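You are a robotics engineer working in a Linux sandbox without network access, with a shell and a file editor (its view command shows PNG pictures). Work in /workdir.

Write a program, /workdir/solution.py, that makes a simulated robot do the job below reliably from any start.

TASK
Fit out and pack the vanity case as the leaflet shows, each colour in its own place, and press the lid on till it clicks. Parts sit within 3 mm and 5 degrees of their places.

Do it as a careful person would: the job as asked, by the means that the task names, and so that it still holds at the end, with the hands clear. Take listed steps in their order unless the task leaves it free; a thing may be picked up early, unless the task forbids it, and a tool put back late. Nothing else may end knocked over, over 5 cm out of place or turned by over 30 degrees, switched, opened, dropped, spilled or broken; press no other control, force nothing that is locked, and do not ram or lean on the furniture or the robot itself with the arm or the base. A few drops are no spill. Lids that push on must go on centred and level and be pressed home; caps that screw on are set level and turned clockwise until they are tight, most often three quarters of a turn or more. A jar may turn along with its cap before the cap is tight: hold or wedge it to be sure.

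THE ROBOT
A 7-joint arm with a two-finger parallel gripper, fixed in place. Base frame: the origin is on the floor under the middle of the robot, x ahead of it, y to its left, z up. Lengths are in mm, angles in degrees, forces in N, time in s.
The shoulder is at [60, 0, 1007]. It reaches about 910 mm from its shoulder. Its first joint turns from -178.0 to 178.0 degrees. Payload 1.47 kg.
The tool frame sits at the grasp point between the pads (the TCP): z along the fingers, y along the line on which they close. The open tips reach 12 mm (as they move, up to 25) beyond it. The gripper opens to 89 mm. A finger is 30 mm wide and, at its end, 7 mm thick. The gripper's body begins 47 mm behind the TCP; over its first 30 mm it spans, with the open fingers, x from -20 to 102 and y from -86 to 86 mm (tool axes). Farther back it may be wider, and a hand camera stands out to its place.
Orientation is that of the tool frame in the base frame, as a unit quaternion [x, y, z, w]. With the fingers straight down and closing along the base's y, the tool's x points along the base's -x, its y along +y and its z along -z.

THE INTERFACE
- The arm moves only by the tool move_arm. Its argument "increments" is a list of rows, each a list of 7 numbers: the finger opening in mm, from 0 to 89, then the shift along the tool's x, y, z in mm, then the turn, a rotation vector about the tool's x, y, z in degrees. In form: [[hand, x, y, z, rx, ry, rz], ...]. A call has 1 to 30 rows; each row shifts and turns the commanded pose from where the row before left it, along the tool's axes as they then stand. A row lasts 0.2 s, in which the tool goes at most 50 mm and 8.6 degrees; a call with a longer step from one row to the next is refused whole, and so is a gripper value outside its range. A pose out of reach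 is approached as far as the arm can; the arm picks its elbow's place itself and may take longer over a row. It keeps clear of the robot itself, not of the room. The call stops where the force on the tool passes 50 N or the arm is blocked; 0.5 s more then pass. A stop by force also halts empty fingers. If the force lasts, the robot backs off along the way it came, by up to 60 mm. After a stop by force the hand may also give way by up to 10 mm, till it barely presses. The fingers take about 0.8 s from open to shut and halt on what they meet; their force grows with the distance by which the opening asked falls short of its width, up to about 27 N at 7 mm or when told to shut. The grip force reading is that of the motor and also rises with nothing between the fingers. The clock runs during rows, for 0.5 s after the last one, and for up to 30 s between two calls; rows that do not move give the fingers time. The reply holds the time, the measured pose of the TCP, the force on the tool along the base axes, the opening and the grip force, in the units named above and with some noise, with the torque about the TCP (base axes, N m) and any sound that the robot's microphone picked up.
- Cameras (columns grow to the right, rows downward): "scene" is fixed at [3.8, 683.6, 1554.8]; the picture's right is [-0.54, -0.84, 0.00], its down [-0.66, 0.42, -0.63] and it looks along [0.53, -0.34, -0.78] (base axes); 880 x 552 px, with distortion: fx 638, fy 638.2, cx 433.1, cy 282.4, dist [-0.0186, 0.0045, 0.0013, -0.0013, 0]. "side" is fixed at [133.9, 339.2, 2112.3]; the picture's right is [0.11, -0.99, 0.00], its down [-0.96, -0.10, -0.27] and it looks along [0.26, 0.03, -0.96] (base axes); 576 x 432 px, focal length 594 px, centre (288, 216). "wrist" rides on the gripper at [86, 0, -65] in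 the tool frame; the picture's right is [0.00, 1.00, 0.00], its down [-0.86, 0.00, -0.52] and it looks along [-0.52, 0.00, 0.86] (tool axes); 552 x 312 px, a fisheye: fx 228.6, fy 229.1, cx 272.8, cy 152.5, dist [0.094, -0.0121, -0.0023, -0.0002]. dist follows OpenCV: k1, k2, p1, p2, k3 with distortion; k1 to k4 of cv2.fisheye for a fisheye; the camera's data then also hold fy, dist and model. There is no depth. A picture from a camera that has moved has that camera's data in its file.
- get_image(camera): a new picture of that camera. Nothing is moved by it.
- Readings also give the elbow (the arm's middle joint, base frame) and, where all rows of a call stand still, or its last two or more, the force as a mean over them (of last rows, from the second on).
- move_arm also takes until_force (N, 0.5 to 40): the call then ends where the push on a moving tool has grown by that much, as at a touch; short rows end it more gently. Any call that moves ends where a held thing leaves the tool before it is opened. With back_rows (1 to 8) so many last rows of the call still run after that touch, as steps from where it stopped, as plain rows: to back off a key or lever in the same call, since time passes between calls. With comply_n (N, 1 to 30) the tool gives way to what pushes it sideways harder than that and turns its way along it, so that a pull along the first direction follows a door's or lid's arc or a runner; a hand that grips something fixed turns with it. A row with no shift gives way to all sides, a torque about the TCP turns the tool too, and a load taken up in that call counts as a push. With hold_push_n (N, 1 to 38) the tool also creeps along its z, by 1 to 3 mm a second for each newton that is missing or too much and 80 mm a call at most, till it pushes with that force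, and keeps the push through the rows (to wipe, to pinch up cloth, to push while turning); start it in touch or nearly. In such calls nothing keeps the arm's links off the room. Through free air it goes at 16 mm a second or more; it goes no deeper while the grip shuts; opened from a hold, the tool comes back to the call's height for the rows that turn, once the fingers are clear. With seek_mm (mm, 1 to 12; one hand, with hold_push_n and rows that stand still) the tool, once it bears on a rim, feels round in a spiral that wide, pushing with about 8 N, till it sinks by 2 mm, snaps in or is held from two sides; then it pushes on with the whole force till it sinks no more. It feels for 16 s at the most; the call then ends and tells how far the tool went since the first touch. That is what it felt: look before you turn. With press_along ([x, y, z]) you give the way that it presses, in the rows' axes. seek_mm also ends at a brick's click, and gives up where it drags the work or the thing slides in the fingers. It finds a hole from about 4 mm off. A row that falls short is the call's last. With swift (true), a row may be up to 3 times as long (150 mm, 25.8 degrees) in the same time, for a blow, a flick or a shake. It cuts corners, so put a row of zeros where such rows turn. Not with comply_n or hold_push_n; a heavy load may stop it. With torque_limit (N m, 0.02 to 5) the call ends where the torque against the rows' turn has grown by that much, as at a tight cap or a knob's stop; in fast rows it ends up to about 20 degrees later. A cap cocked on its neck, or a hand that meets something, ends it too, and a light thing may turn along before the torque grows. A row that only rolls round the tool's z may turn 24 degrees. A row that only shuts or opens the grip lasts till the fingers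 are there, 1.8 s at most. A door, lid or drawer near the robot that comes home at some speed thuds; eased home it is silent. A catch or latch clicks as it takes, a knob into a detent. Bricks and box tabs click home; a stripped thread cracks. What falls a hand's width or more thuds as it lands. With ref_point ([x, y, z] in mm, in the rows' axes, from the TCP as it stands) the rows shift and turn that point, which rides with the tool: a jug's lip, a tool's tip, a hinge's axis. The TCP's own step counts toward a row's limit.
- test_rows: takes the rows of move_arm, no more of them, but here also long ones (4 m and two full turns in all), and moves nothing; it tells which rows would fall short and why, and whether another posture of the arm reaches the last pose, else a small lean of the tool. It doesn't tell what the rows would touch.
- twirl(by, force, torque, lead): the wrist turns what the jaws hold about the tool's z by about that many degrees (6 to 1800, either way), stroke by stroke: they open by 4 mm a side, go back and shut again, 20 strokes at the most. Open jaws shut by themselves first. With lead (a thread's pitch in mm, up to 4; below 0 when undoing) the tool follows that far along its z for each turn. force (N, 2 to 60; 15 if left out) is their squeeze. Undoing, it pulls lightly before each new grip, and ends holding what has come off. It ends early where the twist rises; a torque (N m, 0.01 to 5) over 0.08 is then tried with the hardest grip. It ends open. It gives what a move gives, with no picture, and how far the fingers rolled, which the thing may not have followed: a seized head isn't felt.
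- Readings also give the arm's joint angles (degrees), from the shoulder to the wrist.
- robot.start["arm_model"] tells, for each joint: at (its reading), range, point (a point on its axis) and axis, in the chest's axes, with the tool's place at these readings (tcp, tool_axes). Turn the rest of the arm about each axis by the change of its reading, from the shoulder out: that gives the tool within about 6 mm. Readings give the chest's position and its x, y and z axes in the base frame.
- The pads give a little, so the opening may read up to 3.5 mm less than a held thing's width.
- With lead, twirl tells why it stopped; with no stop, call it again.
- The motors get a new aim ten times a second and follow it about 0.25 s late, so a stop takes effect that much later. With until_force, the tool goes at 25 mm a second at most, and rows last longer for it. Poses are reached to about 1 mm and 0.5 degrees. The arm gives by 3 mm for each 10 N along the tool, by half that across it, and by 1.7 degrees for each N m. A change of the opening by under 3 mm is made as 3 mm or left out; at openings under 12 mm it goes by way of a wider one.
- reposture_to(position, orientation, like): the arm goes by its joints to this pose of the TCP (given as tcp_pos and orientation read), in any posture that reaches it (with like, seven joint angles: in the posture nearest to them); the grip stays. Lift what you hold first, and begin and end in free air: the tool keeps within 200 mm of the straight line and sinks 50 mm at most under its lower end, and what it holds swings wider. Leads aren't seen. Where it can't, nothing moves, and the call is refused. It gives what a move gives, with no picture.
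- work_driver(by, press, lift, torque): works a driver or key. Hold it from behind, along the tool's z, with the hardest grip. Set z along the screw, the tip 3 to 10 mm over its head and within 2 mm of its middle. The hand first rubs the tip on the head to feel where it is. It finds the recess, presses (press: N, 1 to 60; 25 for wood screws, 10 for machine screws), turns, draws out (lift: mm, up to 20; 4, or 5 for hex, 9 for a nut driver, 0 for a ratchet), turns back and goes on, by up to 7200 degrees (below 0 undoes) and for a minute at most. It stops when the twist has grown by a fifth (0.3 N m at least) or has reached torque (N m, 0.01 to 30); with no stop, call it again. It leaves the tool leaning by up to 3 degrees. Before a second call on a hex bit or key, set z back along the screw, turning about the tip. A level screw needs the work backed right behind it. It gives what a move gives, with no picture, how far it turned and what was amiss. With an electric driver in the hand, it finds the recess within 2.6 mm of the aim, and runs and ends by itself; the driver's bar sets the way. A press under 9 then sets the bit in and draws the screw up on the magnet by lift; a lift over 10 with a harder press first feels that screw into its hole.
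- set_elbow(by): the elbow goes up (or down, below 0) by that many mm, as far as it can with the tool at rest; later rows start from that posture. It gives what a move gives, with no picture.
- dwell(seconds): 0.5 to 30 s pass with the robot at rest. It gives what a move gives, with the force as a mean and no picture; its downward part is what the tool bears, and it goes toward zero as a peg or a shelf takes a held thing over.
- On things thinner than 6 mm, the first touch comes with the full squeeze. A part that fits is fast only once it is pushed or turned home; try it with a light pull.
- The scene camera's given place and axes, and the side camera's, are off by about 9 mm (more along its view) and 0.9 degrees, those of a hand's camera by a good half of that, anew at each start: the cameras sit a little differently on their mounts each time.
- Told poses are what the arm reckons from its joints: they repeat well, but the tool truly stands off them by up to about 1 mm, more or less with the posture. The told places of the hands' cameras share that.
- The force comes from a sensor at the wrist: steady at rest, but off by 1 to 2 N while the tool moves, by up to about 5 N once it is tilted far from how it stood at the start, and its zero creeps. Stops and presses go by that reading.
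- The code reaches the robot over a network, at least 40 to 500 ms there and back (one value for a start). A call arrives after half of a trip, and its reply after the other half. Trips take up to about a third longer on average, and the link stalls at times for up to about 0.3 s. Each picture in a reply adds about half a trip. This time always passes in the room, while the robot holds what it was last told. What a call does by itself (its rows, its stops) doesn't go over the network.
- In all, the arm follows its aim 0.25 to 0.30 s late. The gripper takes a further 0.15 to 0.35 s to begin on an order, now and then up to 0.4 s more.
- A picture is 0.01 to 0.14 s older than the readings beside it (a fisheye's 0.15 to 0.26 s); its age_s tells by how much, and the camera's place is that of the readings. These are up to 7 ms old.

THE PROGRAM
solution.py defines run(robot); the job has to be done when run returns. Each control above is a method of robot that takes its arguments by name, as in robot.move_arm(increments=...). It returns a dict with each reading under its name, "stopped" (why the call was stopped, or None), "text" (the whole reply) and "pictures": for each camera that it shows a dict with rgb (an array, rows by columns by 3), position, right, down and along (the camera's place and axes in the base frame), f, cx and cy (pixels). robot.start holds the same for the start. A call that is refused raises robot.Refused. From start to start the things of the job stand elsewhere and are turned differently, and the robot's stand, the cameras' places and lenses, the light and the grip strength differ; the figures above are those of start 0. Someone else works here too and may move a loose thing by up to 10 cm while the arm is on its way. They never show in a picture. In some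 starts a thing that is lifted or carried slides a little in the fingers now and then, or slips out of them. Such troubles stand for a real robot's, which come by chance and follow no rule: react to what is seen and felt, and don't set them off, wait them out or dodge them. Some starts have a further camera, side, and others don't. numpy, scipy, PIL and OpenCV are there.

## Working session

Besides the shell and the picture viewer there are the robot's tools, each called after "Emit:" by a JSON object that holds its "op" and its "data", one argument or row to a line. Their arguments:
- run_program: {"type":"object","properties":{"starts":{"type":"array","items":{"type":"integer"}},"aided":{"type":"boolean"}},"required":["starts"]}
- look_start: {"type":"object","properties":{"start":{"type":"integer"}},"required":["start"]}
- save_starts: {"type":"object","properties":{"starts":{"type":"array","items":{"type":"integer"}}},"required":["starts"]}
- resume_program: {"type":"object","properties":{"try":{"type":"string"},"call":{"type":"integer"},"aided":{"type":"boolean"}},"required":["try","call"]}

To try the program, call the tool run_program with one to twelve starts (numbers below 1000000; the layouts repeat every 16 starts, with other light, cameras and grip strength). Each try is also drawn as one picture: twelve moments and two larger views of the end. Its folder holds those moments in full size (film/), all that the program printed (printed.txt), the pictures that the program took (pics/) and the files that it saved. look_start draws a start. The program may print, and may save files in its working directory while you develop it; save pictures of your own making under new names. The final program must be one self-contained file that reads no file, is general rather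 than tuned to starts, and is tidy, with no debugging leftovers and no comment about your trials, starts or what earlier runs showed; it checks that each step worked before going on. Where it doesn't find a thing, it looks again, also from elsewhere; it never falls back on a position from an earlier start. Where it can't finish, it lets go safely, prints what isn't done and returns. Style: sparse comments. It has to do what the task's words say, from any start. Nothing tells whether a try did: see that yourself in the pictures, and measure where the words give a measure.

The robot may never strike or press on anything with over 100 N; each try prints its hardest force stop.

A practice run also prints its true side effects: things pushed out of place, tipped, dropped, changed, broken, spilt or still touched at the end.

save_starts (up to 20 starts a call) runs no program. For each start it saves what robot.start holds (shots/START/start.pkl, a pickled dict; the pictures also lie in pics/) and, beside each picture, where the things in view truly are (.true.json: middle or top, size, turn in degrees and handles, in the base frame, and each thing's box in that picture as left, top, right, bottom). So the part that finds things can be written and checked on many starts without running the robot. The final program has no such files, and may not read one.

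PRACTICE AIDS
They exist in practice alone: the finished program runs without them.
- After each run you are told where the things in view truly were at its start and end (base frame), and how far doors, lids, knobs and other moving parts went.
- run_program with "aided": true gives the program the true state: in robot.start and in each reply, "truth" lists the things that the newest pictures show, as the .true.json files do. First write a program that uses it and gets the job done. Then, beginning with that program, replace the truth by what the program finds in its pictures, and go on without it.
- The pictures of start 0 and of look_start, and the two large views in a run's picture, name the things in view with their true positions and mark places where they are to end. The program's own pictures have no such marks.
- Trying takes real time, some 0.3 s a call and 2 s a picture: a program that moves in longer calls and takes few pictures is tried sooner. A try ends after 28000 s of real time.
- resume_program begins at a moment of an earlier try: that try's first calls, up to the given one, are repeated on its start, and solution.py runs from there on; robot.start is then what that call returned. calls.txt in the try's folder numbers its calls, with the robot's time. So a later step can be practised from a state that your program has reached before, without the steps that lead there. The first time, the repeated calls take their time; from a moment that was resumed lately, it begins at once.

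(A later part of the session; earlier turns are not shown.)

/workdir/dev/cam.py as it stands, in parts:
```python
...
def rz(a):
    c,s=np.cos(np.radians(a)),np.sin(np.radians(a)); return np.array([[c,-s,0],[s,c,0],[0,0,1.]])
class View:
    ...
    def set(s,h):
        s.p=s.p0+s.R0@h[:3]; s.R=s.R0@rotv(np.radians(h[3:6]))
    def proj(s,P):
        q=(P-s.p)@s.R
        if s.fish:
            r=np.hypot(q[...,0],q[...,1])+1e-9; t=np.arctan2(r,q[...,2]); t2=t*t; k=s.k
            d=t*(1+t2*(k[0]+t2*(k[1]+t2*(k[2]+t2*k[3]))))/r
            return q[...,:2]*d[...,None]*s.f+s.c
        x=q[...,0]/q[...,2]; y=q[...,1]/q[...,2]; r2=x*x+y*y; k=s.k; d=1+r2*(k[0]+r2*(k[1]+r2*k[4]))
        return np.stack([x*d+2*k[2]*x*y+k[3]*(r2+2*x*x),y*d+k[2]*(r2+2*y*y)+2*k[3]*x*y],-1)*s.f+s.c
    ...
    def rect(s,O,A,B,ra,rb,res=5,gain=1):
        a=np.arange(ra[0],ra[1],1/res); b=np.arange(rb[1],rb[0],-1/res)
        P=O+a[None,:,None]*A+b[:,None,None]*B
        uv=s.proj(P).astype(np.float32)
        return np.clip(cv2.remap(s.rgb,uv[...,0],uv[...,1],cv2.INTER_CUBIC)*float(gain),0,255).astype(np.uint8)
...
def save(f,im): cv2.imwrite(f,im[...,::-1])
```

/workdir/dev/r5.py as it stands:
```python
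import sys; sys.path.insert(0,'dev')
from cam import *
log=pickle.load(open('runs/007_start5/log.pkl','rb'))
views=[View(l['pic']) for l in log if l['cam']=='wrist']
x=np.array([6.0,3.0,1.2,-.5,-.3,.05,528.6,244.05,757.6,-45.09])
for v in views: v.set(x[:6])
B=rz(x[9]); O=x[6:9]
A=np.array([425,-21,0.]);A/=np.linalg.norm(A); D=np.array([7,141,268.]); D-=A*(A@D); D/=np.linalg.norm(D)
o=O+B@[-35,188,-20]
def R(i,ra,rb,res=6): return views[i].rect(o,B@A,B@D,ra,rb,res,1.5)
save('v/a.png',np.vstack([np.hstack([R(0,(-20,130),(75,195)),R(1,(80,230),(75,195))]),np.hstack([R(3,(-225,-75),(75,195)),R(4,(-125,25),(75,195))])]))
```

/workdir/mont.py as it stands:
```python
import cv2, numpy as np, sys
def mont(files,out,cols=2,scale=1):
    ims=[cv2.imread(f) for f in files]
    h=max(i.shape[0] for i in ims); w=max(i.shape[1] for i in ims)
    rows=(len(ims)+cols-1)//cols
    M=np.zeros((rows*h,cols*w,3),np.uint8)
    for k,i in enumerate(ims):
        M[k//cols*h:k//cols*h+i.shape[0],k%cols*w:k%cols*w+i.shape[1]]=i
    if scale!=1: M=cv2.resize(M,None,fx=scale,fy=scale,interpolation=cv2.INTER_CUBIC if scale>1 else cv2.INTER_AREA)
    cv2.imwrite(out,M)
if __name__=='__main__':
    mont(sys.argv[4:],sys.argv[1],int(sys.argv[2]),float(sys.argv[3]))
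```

View /workdir/v/a.png

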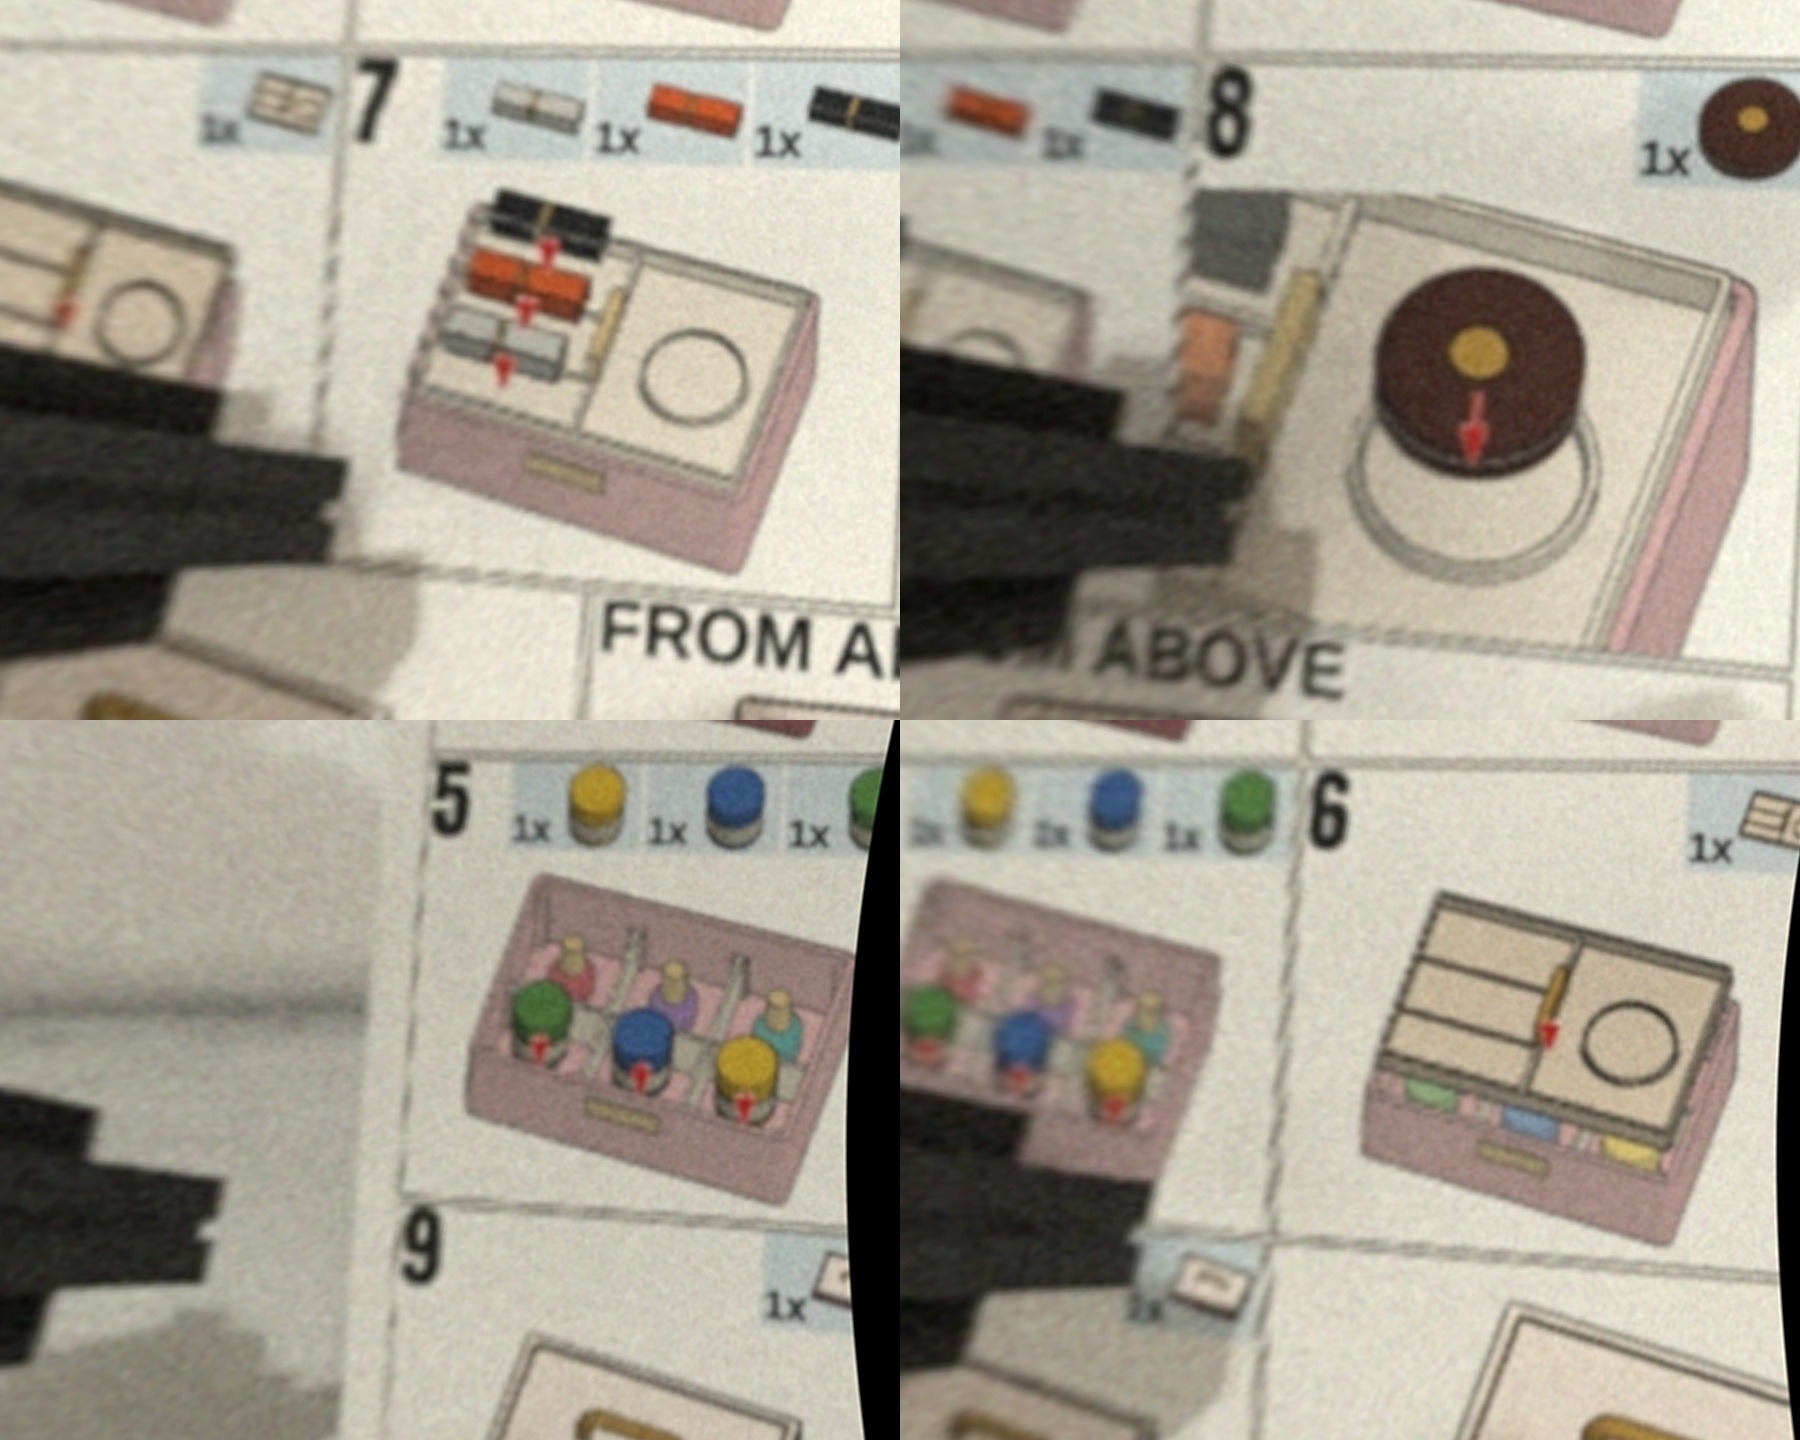

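```bash
cd /workdir; cat > dev/r6.py <<'E'
import sys; sys.path.insert(0,'dev')
from cam import *
x=np.array([6.0,3.0,1.2,-.5,-.3,.05,528.6,244.05,757.6,-45.09])
B=rz(x[9]); O=x[6:9]
A=np.array([425,-21,0.]);A/=np.linalg.norm(A); D=np.array([7,141,268.]); D-=A*(A@D); D/=np.linalg.norm(D)
o=O+B@[-35,188,-20]
out=[]
for r in ('005','006','007'):
    log=pickle.load(open(f'runs/{r}_start5/log.pkl','rb'))
    views=[View(l['pic']) for l in log if l['cam']=='wrist']
    for i,v in enumerate(views):
        v.set(x[:6]); P=o+B@A*150+B@D*45; uv=v.proj(P); d=np.linalg.norm(P-v.p)
        if d<230 and 0<uv[0]<552 and 0<uv[1]<312: print(r,i,d.round(),uv.round()); out.append((d,v.rect(o,B@A,B@D,(70,230),(0,100),5,1.5)))
out.sort(key=lambda e:e[0])
out=[e[1] for e in out[:4]]
while len(out)<4: out.append(out[0]*0)
save('v/a.png',np.vstack([np.hstack(out[:2]),np.hstack(out[2:4])]))
E
python3 dev/r6.py
```

```text
006 2 162.0 [343.  98.]
006 3 220.0 [419.  93.]
007 1 171.0 [348. 148.]
```

View /workdir/v/a.png

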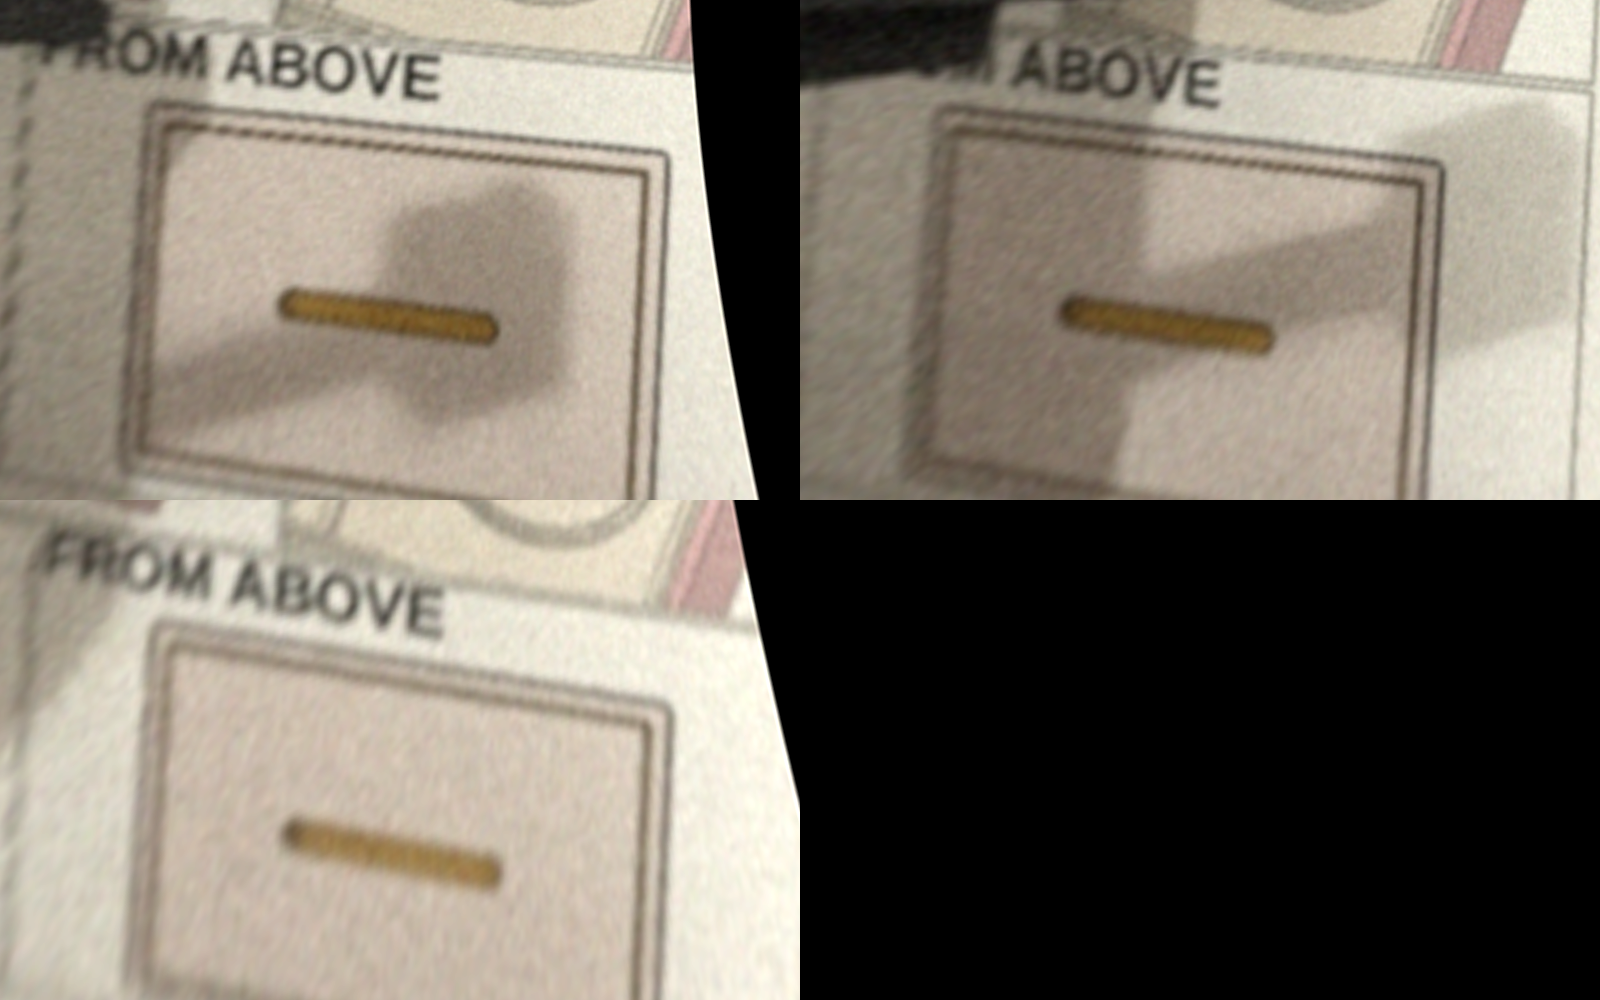

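```bash
cd /workdir; cat >> dev/r5.py <<'E'
im=views[0].rect(o,B@A,B@D,(40,125),(95,170),16,1.5)
for x in range(0,im.shape[1],100):
    cv2.putText(im,str(x),(x,12),0,0.4,(0,0,255))
    for y in range(0,im.shape[0],100): cv2.drawMarker(im,(x,y),(0,0,255),cv2.MARKER_CROSS,7)
for y in range(0,im.shape[0],100): cv2.putText(im,str(y),(2,y),0,0.4,(0,0,255))
save('v/a.png',im)
E
python3 dev/r5.py
```

```text
(no output)
```

View /workdir/v/a.png

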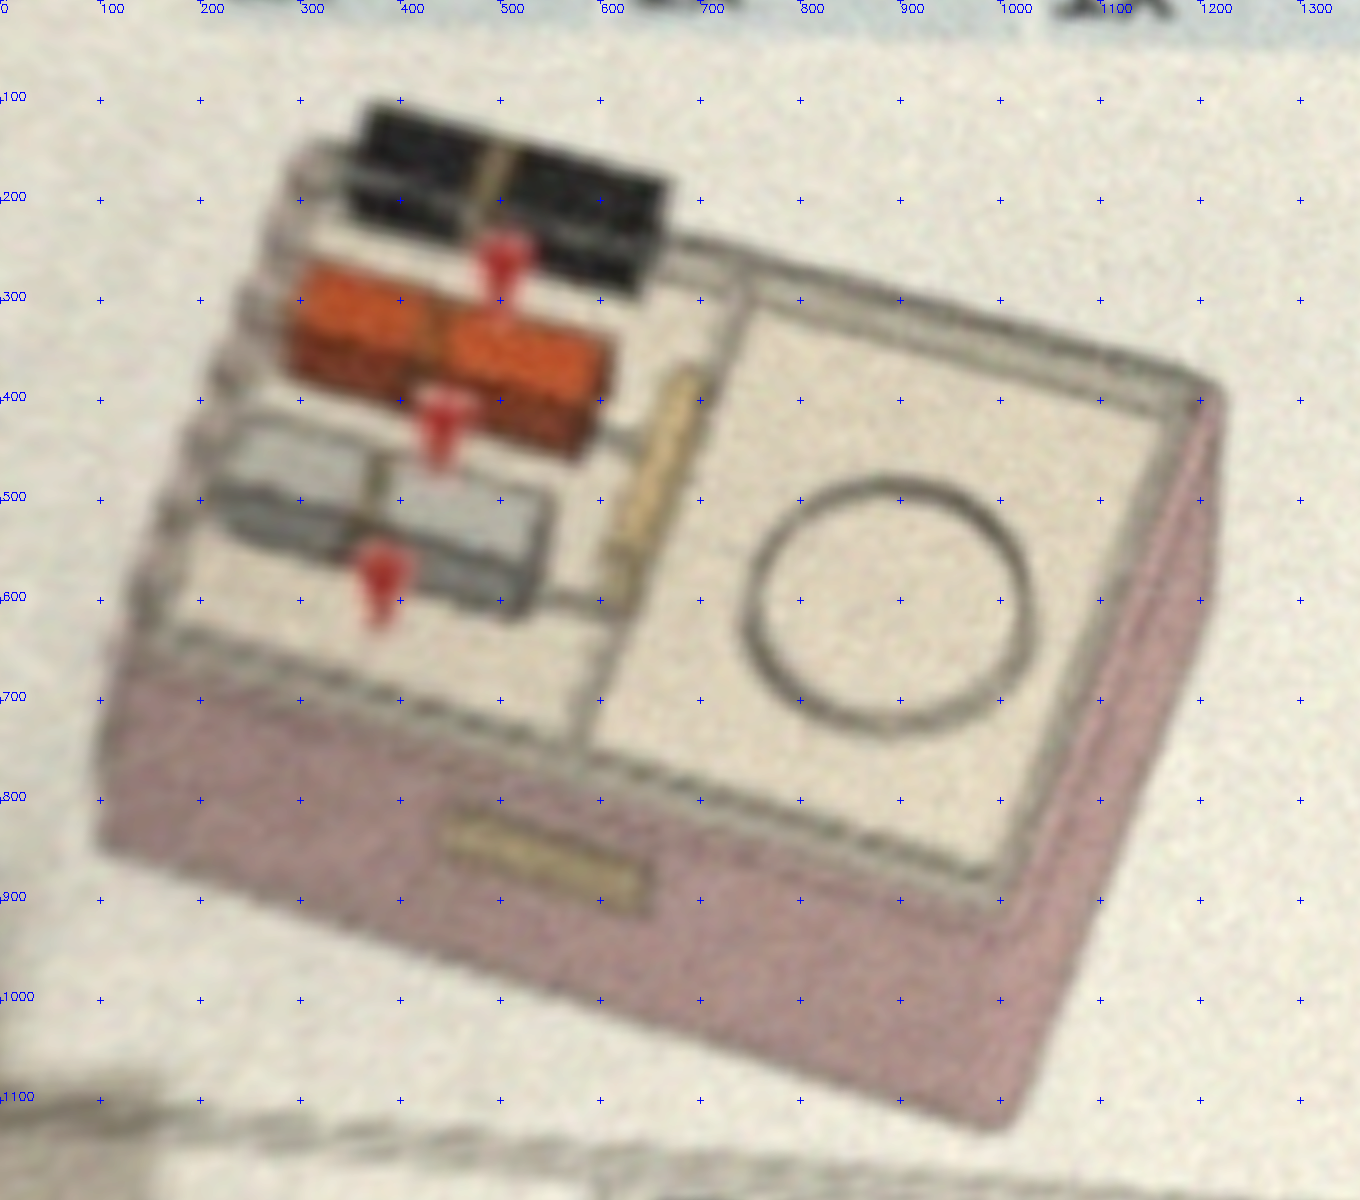

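```bash
cd /workdir; cat > t1.py <<'E'
import numpy as np
from scipy.optimize import least_squares
K=[((104,-69,80),(1003,882)),((-104,-69,80),(135,628)),((104,69,80),(1203,380)),((-104,69,80),(315,140)),((-110,-75,0),(92,850)),((110,-75,0),(1008,1140)),((110,75,0),(1222,605)),((55,0,70),(889,608)),((0,0,96),(655,462))]
L={0:[(318,260),(618,340),(590,405),(285,325)],-1:[(240,412),(555,495),(530,567),(205,478)],1:[(370,98),(675,180),(650,243),(345,163)]}
def pr(x,P):
    P=np.append(P,1); return x[:8].reshape(2,4)@P/(1+x[8:11]@P[:3]/1000)
def res(x):
    r=[pr(x,P)-p for P,p in K]
    for k,c in L.items():
        for (a,b),p in zip([(-37,10),(37,10),(37,-10),(-37,-10)],c): r.append(pr(x,(x[11]+a,k*x[12]+b,x[13]))-p)
    return np.concatenate(r)
s=least_squares(res,[4,1,0,660,1,-3,-2,700,0,0,0,-52,44,110]); print(s.x.round(2),s.fun.round())
E
python3 t1.py
```

```text
[ 4.0400e+00  1.3700e+00  6.0000e-02  6.4256e+02  1.0700e+00 -3.5100e+00
 -2.8800e+00  7.3152e+02 -2.2000e-01 -2.0000e-02 -1.3000e-01 -5.0450e+01
  4.5160e+01  1.2113e+02] [  2.   2.  -5.  -5.   1.   4.   3.   6.   1.   4.  -0.  -1.   0.  -3.
  -2.  -6.   1.  -1. -10.  -7.  -2.  -2.  -2.   4.  -4.  -2.   6.  -1.
  -2.   3.  -5.   2.  14.   2.   0.  -3.   5.  -3.   2.   5.  -2.   2.]
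```

```bash
cd /workdir; python3 -c "
import pickle
s=pickle.load(open('shots/0/start.pkl','rb'))
print(s.keys()); print(s['arm_model']); print(s['text'][:1500])
"; grep -h "^go" runs/007_start5/printed.txt | awk 'NR%6==0' | sed -e 's/err.*g [0-9.]* [0-9.]* / /' | head -50
```

```text
dict_keys(['stopped', 'text', 'clock', 'tcp_pos', 'orientation', 'contact_force', 'moment', 'grip_width', 'grip_force', 'joint angles', 'elbow', 'chest position', 'chest axes', 'pictures', 'arm_model'])
{'at': [76.66, -34.55, -44.42, 119.9, -23.51, 86.67, -140.66], 'range': [[-175.0, 175.0], [-116.0, 118.0], [-175.0, 175.0], [-3.0, 181.0], [-175.0, 175.0], [-95.0, 178.0], [-175.0, 175.0]], 'point': [[60.0, 0.0, 0.0], [60.0, 0.0, 0.0], [21.7, -161.7, 241.3], [64.5, -140.1, 262.6], [352.2, 54.9, 313.2], [352.2, 54.9, 313.2], [411.0, 102.8, 216.1]], 'axis': [[0.0, 0.0, 1.0], [-0.973, 0.2307, 0.0], [-0.1308, -0.5518, 0.8236], [-0.5619, 0.7257, 0.397], [0.7733, 0.6313, -0.0595], [-0.6325, 0.7746, -0.0014], [-0.0001, -0.0019, -1.0]], 'slides': [False, False, False, False, False, False, False], 'tcp': [411.0, 102.5, 66.3], 'tool_axes': [[-1.0, 0.0018, 0.0001], [0.0018, 1.0, -0.0019], [-0.0001, -0.0019, -1.0]]}
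clock: 0.0
tcp_pos: [410.9, 102.4, 1073.3]
orientation: [0.001, 1.0, -0.001, 0.0]
contact_force: [0.0, 0.0, 0.0]
moment: [0.0, 0.0, 0.0]
grip_width: 88.8
grip_force: 0.1
joint angles: [76.7, -34.6, -44.4, 119.9, -23.5, 86.7, -140.7]
elbow: [65.1, -139.9, 1269.9]
chest position: [-0.2, 0.0, 1007.1]
chest axes: [[1.0, -0.0002, 0.0], [0.0002, 1.0, 0.0], [0.0, 0.0, 1.0]]
go t 17.9 at [115.  235.3 199.6]  [ 35  43 -18  74  57  30  30] 
go t 36.7 at [  -1.4 -119.9   46.9]  [ 70   9 -47 140  12  35  59] 
go t 60.1 at [ -79.1 -160.   134.7]  [ 76 -22 -43 146 -19  52  92] 
go t 78.8 at [-34.2  -0.3 118.3]  [ 75  22 -48 112  20  54 -28] {'stopped in row 3': 'the force on the tool changed by as much as was as'}
go t 100.8 at [  78.8 -159.8  134.5]  [ 81 -13 -70 135 -15  50  67] 
go t 125.6 at [-123.2 -209.2   62.1]  [ 74 -22 -40 162 -23  38  10] 
go t 149.1 at [ -16.8 -225.4  134.9]  [ 62 -34 -44 153 -27  57  -5] 
go t 168.9 at [ 0.4 34.7 67.6]  [ 66  35 -43 104  30  53 -36] {'stopped in row 9': 'the force on the tool changed by as much as was as'}
go t 189.8 at [-228.   -97.   135.8]  [101  -7 -46 136  -7  50  15] 
go t 215.1 at [-195.8 -185.6   56.9]  [ 90 -15 -41 158 -18  35 -70] 
go t 241.2 at [-154.1 -123.4  135. ]  [ 84 -14 -39 142 -12  50 -81] 
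go t 262.5 at [  0.3 -35.1  62.9]  [ 69  23 -44 121  23  44 -35] {'stopped in row 9': 'the force on the tool changed by as much as was as'}
go t 284.9 at [-264.5 -186.2  135.4]  [ 96 -24 -32 150 -16  52 -59] 
go t 311.4 at [-252.    23.8   43.3]  [107  44 -60 109  47  56 -21] 
go t 333.6 at [214.3 -95.7 139.5]  [ 60  48 -77 100  49  74  15] 
go t 351.7 at [214.3 -96.8 139.9]  [ 61  48 -77 100  49  74  15] 
go t 370.0 at [214.3 -95.3 139.7]  [ 60  48 -76 100  49  73  15] 
go t 389.3 at [-52.9  -1.  139.9]  [101  48 -84 110  50  72  44] 
go t 414.8 at [ 233.2 -200.7   43.7]  [  44   31  -54  120   36   46 -105] 
go t 439.0 at [ 319.8 -229.9  120.6]  [ 32  33 -56 104  32  60 -81] 
go t 464.0 at [ 54.4  -0.1 159.8]  [ 70  28 -57 102  26  64 -40] 
go t 484.9 at [ -0.6   0.2 189.4]  [ 88  28 -71 104  29  68  53] 
```

```bash
cd /workdir; python3 mont.py v/a.png 4 0.8 $(for i in 0 1 2 3 4 5 6 7 8 9 10 11 12 13 14 15; do echo shots/$i/pics/000_wrist.png; done)
```

```text
(no output)
```

View /workdir/v/a.png

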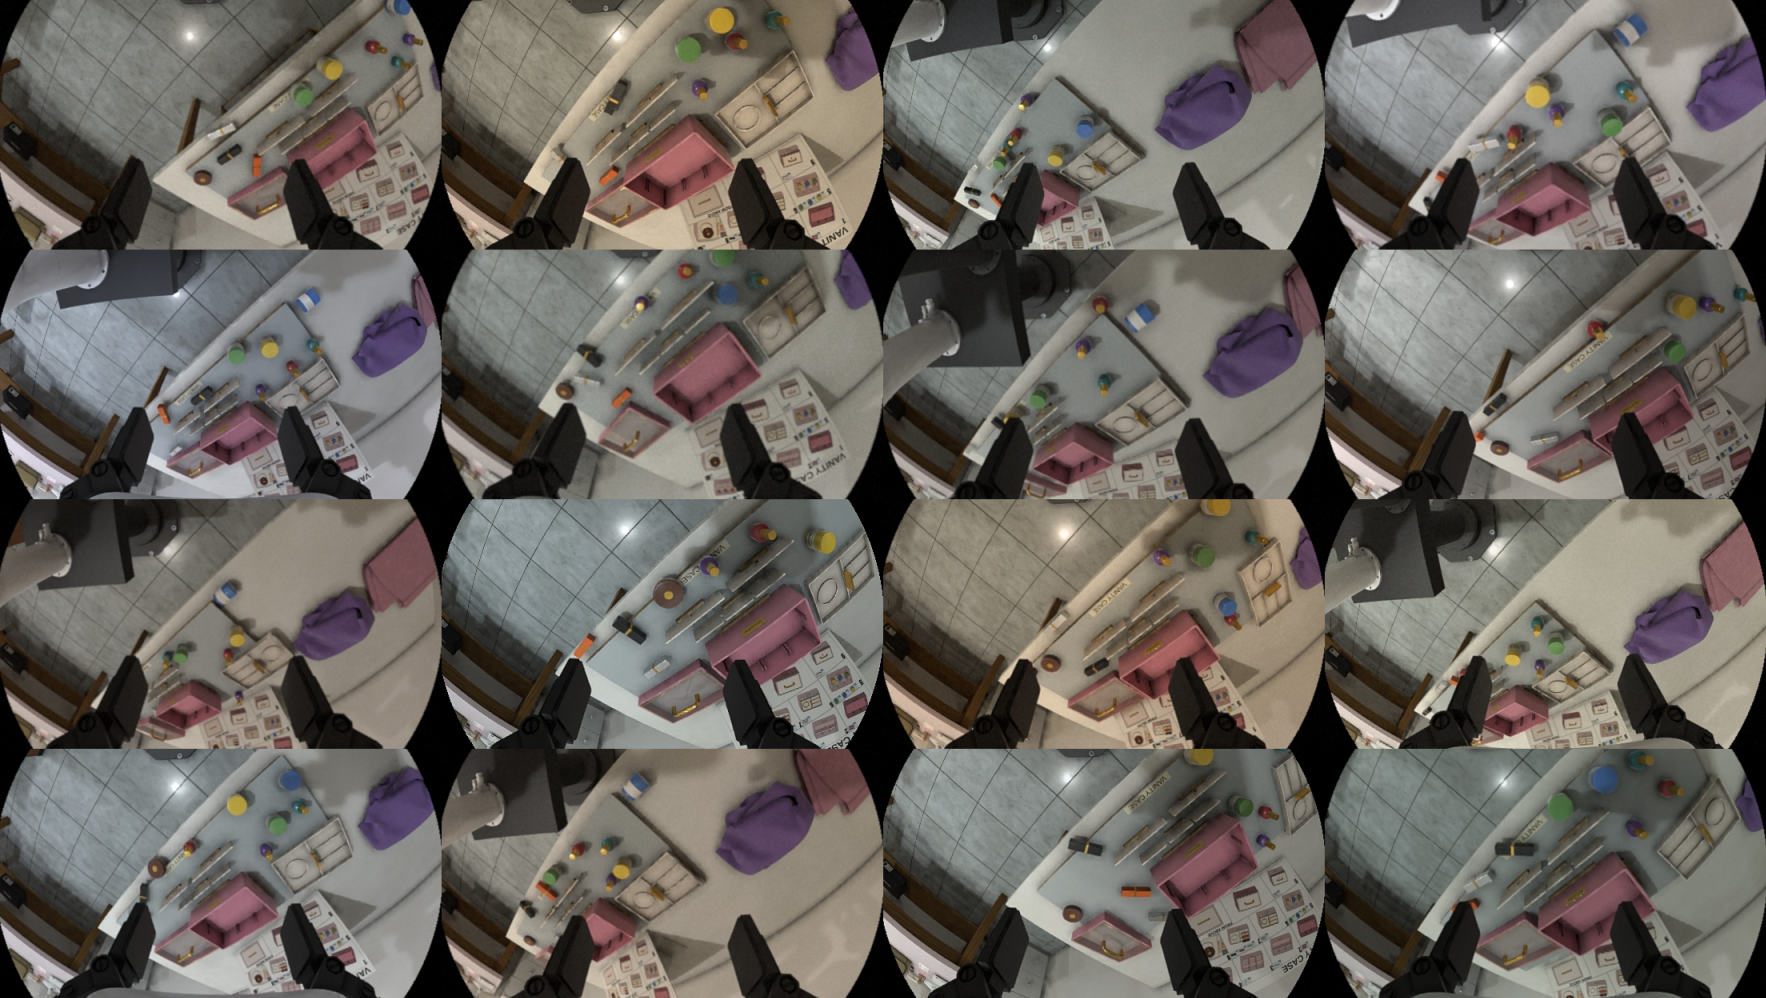

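```bash
mkdir -p /workdir/src; cd /workdir; cat > src/a_geom.py <<'E'
"""Fits out and packs the vanity case as its leaflet shows, then presses the lid home."""
import itertools

import cv2
import numpy as np
from scipy.spatial.transform import Rotation

X, Y, Z = np.eye(3)


class Trouble(Exception):
    """A step that did not work."""


# ---------------------------------------------------------------- geometry

def unit(v):
    return v / (np.linalg.norm(v, axis=-1, keepdims=True) + 1e-12)


def rot(vector):
    return cv2.Rodrigues(np.radians(np.asarray(vector, float)))[0]


def rotvec(R):
    return Rotation.from_matrix(R[:3, :3]).as_rotvec(degrees=True)


def pose(p=(0, 0, 0), R=None):
    T = np.eye(4)
    T[:3, 3] = p
    if R is not None:
        T[:3, :3] = R
    return T


def inv(T):
    return pose(-T[:3, :3].T @ T[:3, 3], T[:3, :3].T)


def apply(T, points):
    return np.asarray(points, float) @ T[:3, :3].T + T[:3, 3]


def shifted(T, by):
    return pose(T[:3, 3] + by, T[:3, :3])


def turned(T, by, about):
    """T turned by a rotation vector (degrees) about a point."""
    R = rot(by)
    return pose(about + R @ (T[:3, 3] - about), R @ T[:3, :3])


def wrap(angle):
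    return (angle + 180) % 360 - 180


def bearing(v):
    return np.degrees(np.arctan2(v[1], v[0]))


def angle_between(a, b):
    return np.degrees(np.arccos(np.clip(unit(a) @ unit(b), -1, 1)))


def swing(a, b):
    """The least rotation vector that takes direction a to b."""
    axis = np.cross(a, b)
    if np.linalg.norm(axis) < 1e-9:
        axis = np.cross(a, X if abs(a[0]) < 0.9 else Y)
    return unit(axis) * angle_between(a, b)


def downward(heading, pitch=0.0, roll=0.0):
    """Tool axes with x toward heading; pitch points the fingers toward the camera's side."""
    return rot(Z * heading) @ rot(X * 180) @ rot(Y * pitch) @ rot(X * roll)


def heading_and_lean(R):
    lean = swing(-Z, R[:3, 2])
    return bearing(rot(-lean) @ R[:3, 0]), lean
E
cat > src/c_arm.py <<'E'


# ---------------------------------------------------------------- the arm

SHOULDER_TO_WRIST, WRIST_OFFSET, WRIST_TO_TCP = 648.0, 76.0, 247.0
CAMERA = pose([86, 0, -65], np.column_stack([Y, unit(np.array([-0.856, 0, -0.517])), unit(np.array([-0.517, 0, 0.856]))]))


class Arm:
    def __init__(self, robot):
        self.robot = robot
        model = robot.start["arm_model"]
        chest = pose(robot.start["chest position"], np.array(robot.start["chest axes"]).T)
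        self.shoulder = apply(chest, model["point"][0])
        self.opening = 89.0
        self.heard = ""
        self.read(robot.start)

    def read(self, reply):
        self.reply = reply
        self.T = pose(reply["tcp_pos"], Rotation.from_quat(reply["orientation"]).as_matrix())
        self.width = reply["grip_width"]
        self.force = np.array(reply["contact_force"], float)
        self.moment = np.array(reply["moment"], float)
        self.heard += str(reply.get("heard") or "")

    def slack(self, T):
        """Roughly how far inside the arm's reach a pose lies."""
        d = T[:3, 3] - WRIST_TO_TCP * T[:3, 2] - self.shoulder
        along = d @ T[:3, 2]
        across = np.linalg.norm(d - along * T[:3, 2])
        return SHOULDER_TO_WRIST - np.hypot(along, across - WRIST_OFFSET)

    def outward(self, p):
        return bearing(p - self.shoulder)

    def twist(self, T, near=0.0):
        """The tool's heading from the outward direction; of its equals the one closest to near."""
        return near + wrap(heading_and_lean(T)[0] - self.outward(T[:3, 3]) - near)

    def present_twist(self):
        return self.twist(self.T, -self.reply["joint angles"][6])

    def path(self, A, twist_a, B, twist_b, step, turn, ease=True):
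        """Poses along the straight line from A to B, with the heading wound from one twist to the other."""
        heading, lean_a = heading_and_lean(A)
        lean_b = heading_and_lean(B)[1]
        spin = twist_b - twist_a + wrap(self.outward(B[:3, 3]) - self.outward(A[:3, 3]))
        shift = B[:3, 3] - A[:3, 3]
        rows = max(np.linalg.norm(shift) / step, np.hypot(abs(spin), np.linalg.norm(lean_b - lean_a)) * 1.08 / turn)
        count = int(rows) + 1
        speed = np.ones(count)
        if ease and rows > 0.5:
            speed = np.concatenate([[0.3, 0.7], np.ones(count - 1), [0.7, 0.3]])
        return [pose(A[:3, 3] + s * shift, rot(lean_a + s * (lean_b - lean_a)) @ downward(heading + s * spin))
                for s in np.cumsum(speed) / speed.sum()]

    def rows(self, start, poses):
        steps = [inv(a) @ b for a, b in zip([start] + poses, poses)]
        return [[float(x) for x in (self.opening, *d[:3, 3], *rotvec(d))] for d in steps]

    def route(self, goals, step, turn, ease=True):
        """Poses through goals, each a pose or a pose with its twist."""
        A, twist_a, poses = self.T, self.present_twist(), []
        for goal in goals:
            B, twist_b = goal if isinstance(goal, tuple) else (goal, self.twist(goal, twist_a))
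            poses += self.path(A, twist_a, B, twist_b, step, turn, ease)
            A, twist_a = B, twist_b
        return poses

    def can_follow(self, goals):
        for turn in (30, 60, 120):
            rows = self.rows(self.T, self.route(goals, 2000, turn, ease=False))
            if len(rows) <= 30:
                break
        try:
            return "every row is in reach" in self.robot.test_rows(increments=rows)["text"]
        except self.robot.Refused:
            return False

    def move(self, *goals, step=40.0, turn=8.0, ease=True, **options):
        """Goes through the goals and settles. Returns why it stopped short, or None."""
        rows = self.rows(self.T, self.route(goals, step, turn, ease))
        rows += [[self.opening] + [0.0] * 6] * 2
        for first in range(0, len(rows), 30):
            self.read(self.robot.move_arm(increments=rows[first:first + 30], **options))
            stopped = self.reply["stopped"]
            if stopped or "out of reach" in self.reply["text"]:
                self.wait()
                return stopped or "out of reach"
        return None

    def wait(self, seconds=0.5):
        self.read(self.robot.dwell(seconds=seconds))

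    def grip(self, opening):
        self.opening = float(np.clip(opening, 0, 89))
        self.read(self.robot.move_arm(increments=[[self.opening] + [0.0] * 6] * 2))
E
cat > dev/collect.py <<'E'

import pickle
def run(robot):
    arm = Arm(robot)
    log = []
    def find(name): return [t for t in arm.reply['truth'] if name in t['name']]
    ld = find('long divider')[0]
    C = pose([ld['centre'][0], ld['centre'][1], 758], rot(Z*ld['yaw'])) @ pose([0,120,0])
    yaw = ld['yaw']
    def pic(tag, cam='wrist'):
        q = robot.get_image(camera=cam)
        log.append(dict(tag=tag, pic=q['pictures'][cam], cam=cam, T=arm.T, width=arm.width, truth=arm.reply['truth'], clock=arm.reply['clock']))
    def look(tag, p, heading, pitch, roll=0):
        R = downward(yaw+heading, pitch, roll)
        T = pose(apply(C, p) - R @ CAMERA[:3,3], R)
        why = arm.move((T, arm.twist(T)))
        if why or arm.slack(T) < 10: print(tag, p, why, round(arm.slack(T)), np.round(arm.reply['joint angles']), (arm.T-T)[:3,3].round(1))
        pic(tag)
    log.append(dict(tag='start', pics=robot.start['pictures'], T=arm.T, truth=robot.start['truth'], C=C))
    arm.opening = 0.0
    look('cal', (-60,-70,260), 180, 20, -15)
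    look('cal', (0,20,230), 90, 10)
    look('cal', (60,-70,260), 0, 20, 15)
    for p in [(330,-60,290),(220,-170,290),(110,-60,290),(0,-170,290),(-110,-60,290),(-220,-170,290),(-330,-60,290)]:
        look('survey', p, 90, 31)
    for t in list(arm.reply['truth']):
        if t.get('tilt',0) > 3 and t['tilt'] != 90 or 'silver' in t['name'] or 'tray' in t['name']:
            c = apply(inv(C), t['centre'])
            look(t['name'], c+[-60,-30,190 if 'lid' not in t['name'] else 220], 120, 31)
            look(t['name'], c+[60,-30,190 if 'lid' not in t['name'] else 220], 60, 31)
    print('clock', arm.reply['clock'])
    pickle.dump(log, open('log.pkl','wb'))
E
cat src/a_geom.py src/c_arm.py dev/collect.py > solution.py; python3 -c "import solution as s; print(s.downward(90,31).round(2), s.downward(0,0,15).round(2), s.downward(180).round(2))"
```

```text
[[-0.    1.    0.  ]
 [ 0.86 -0.    0.52]
 [ 0.52  0.   -0.86]] [[ 1.    0.    0.  ]
 [ 0.   -0.97  0.26]
 [ 0.   -0.26 -0.97]] [[-1.  0.  0.]
 [ 0.  1.  0.]
 [ 0.  0. -1.]]
```

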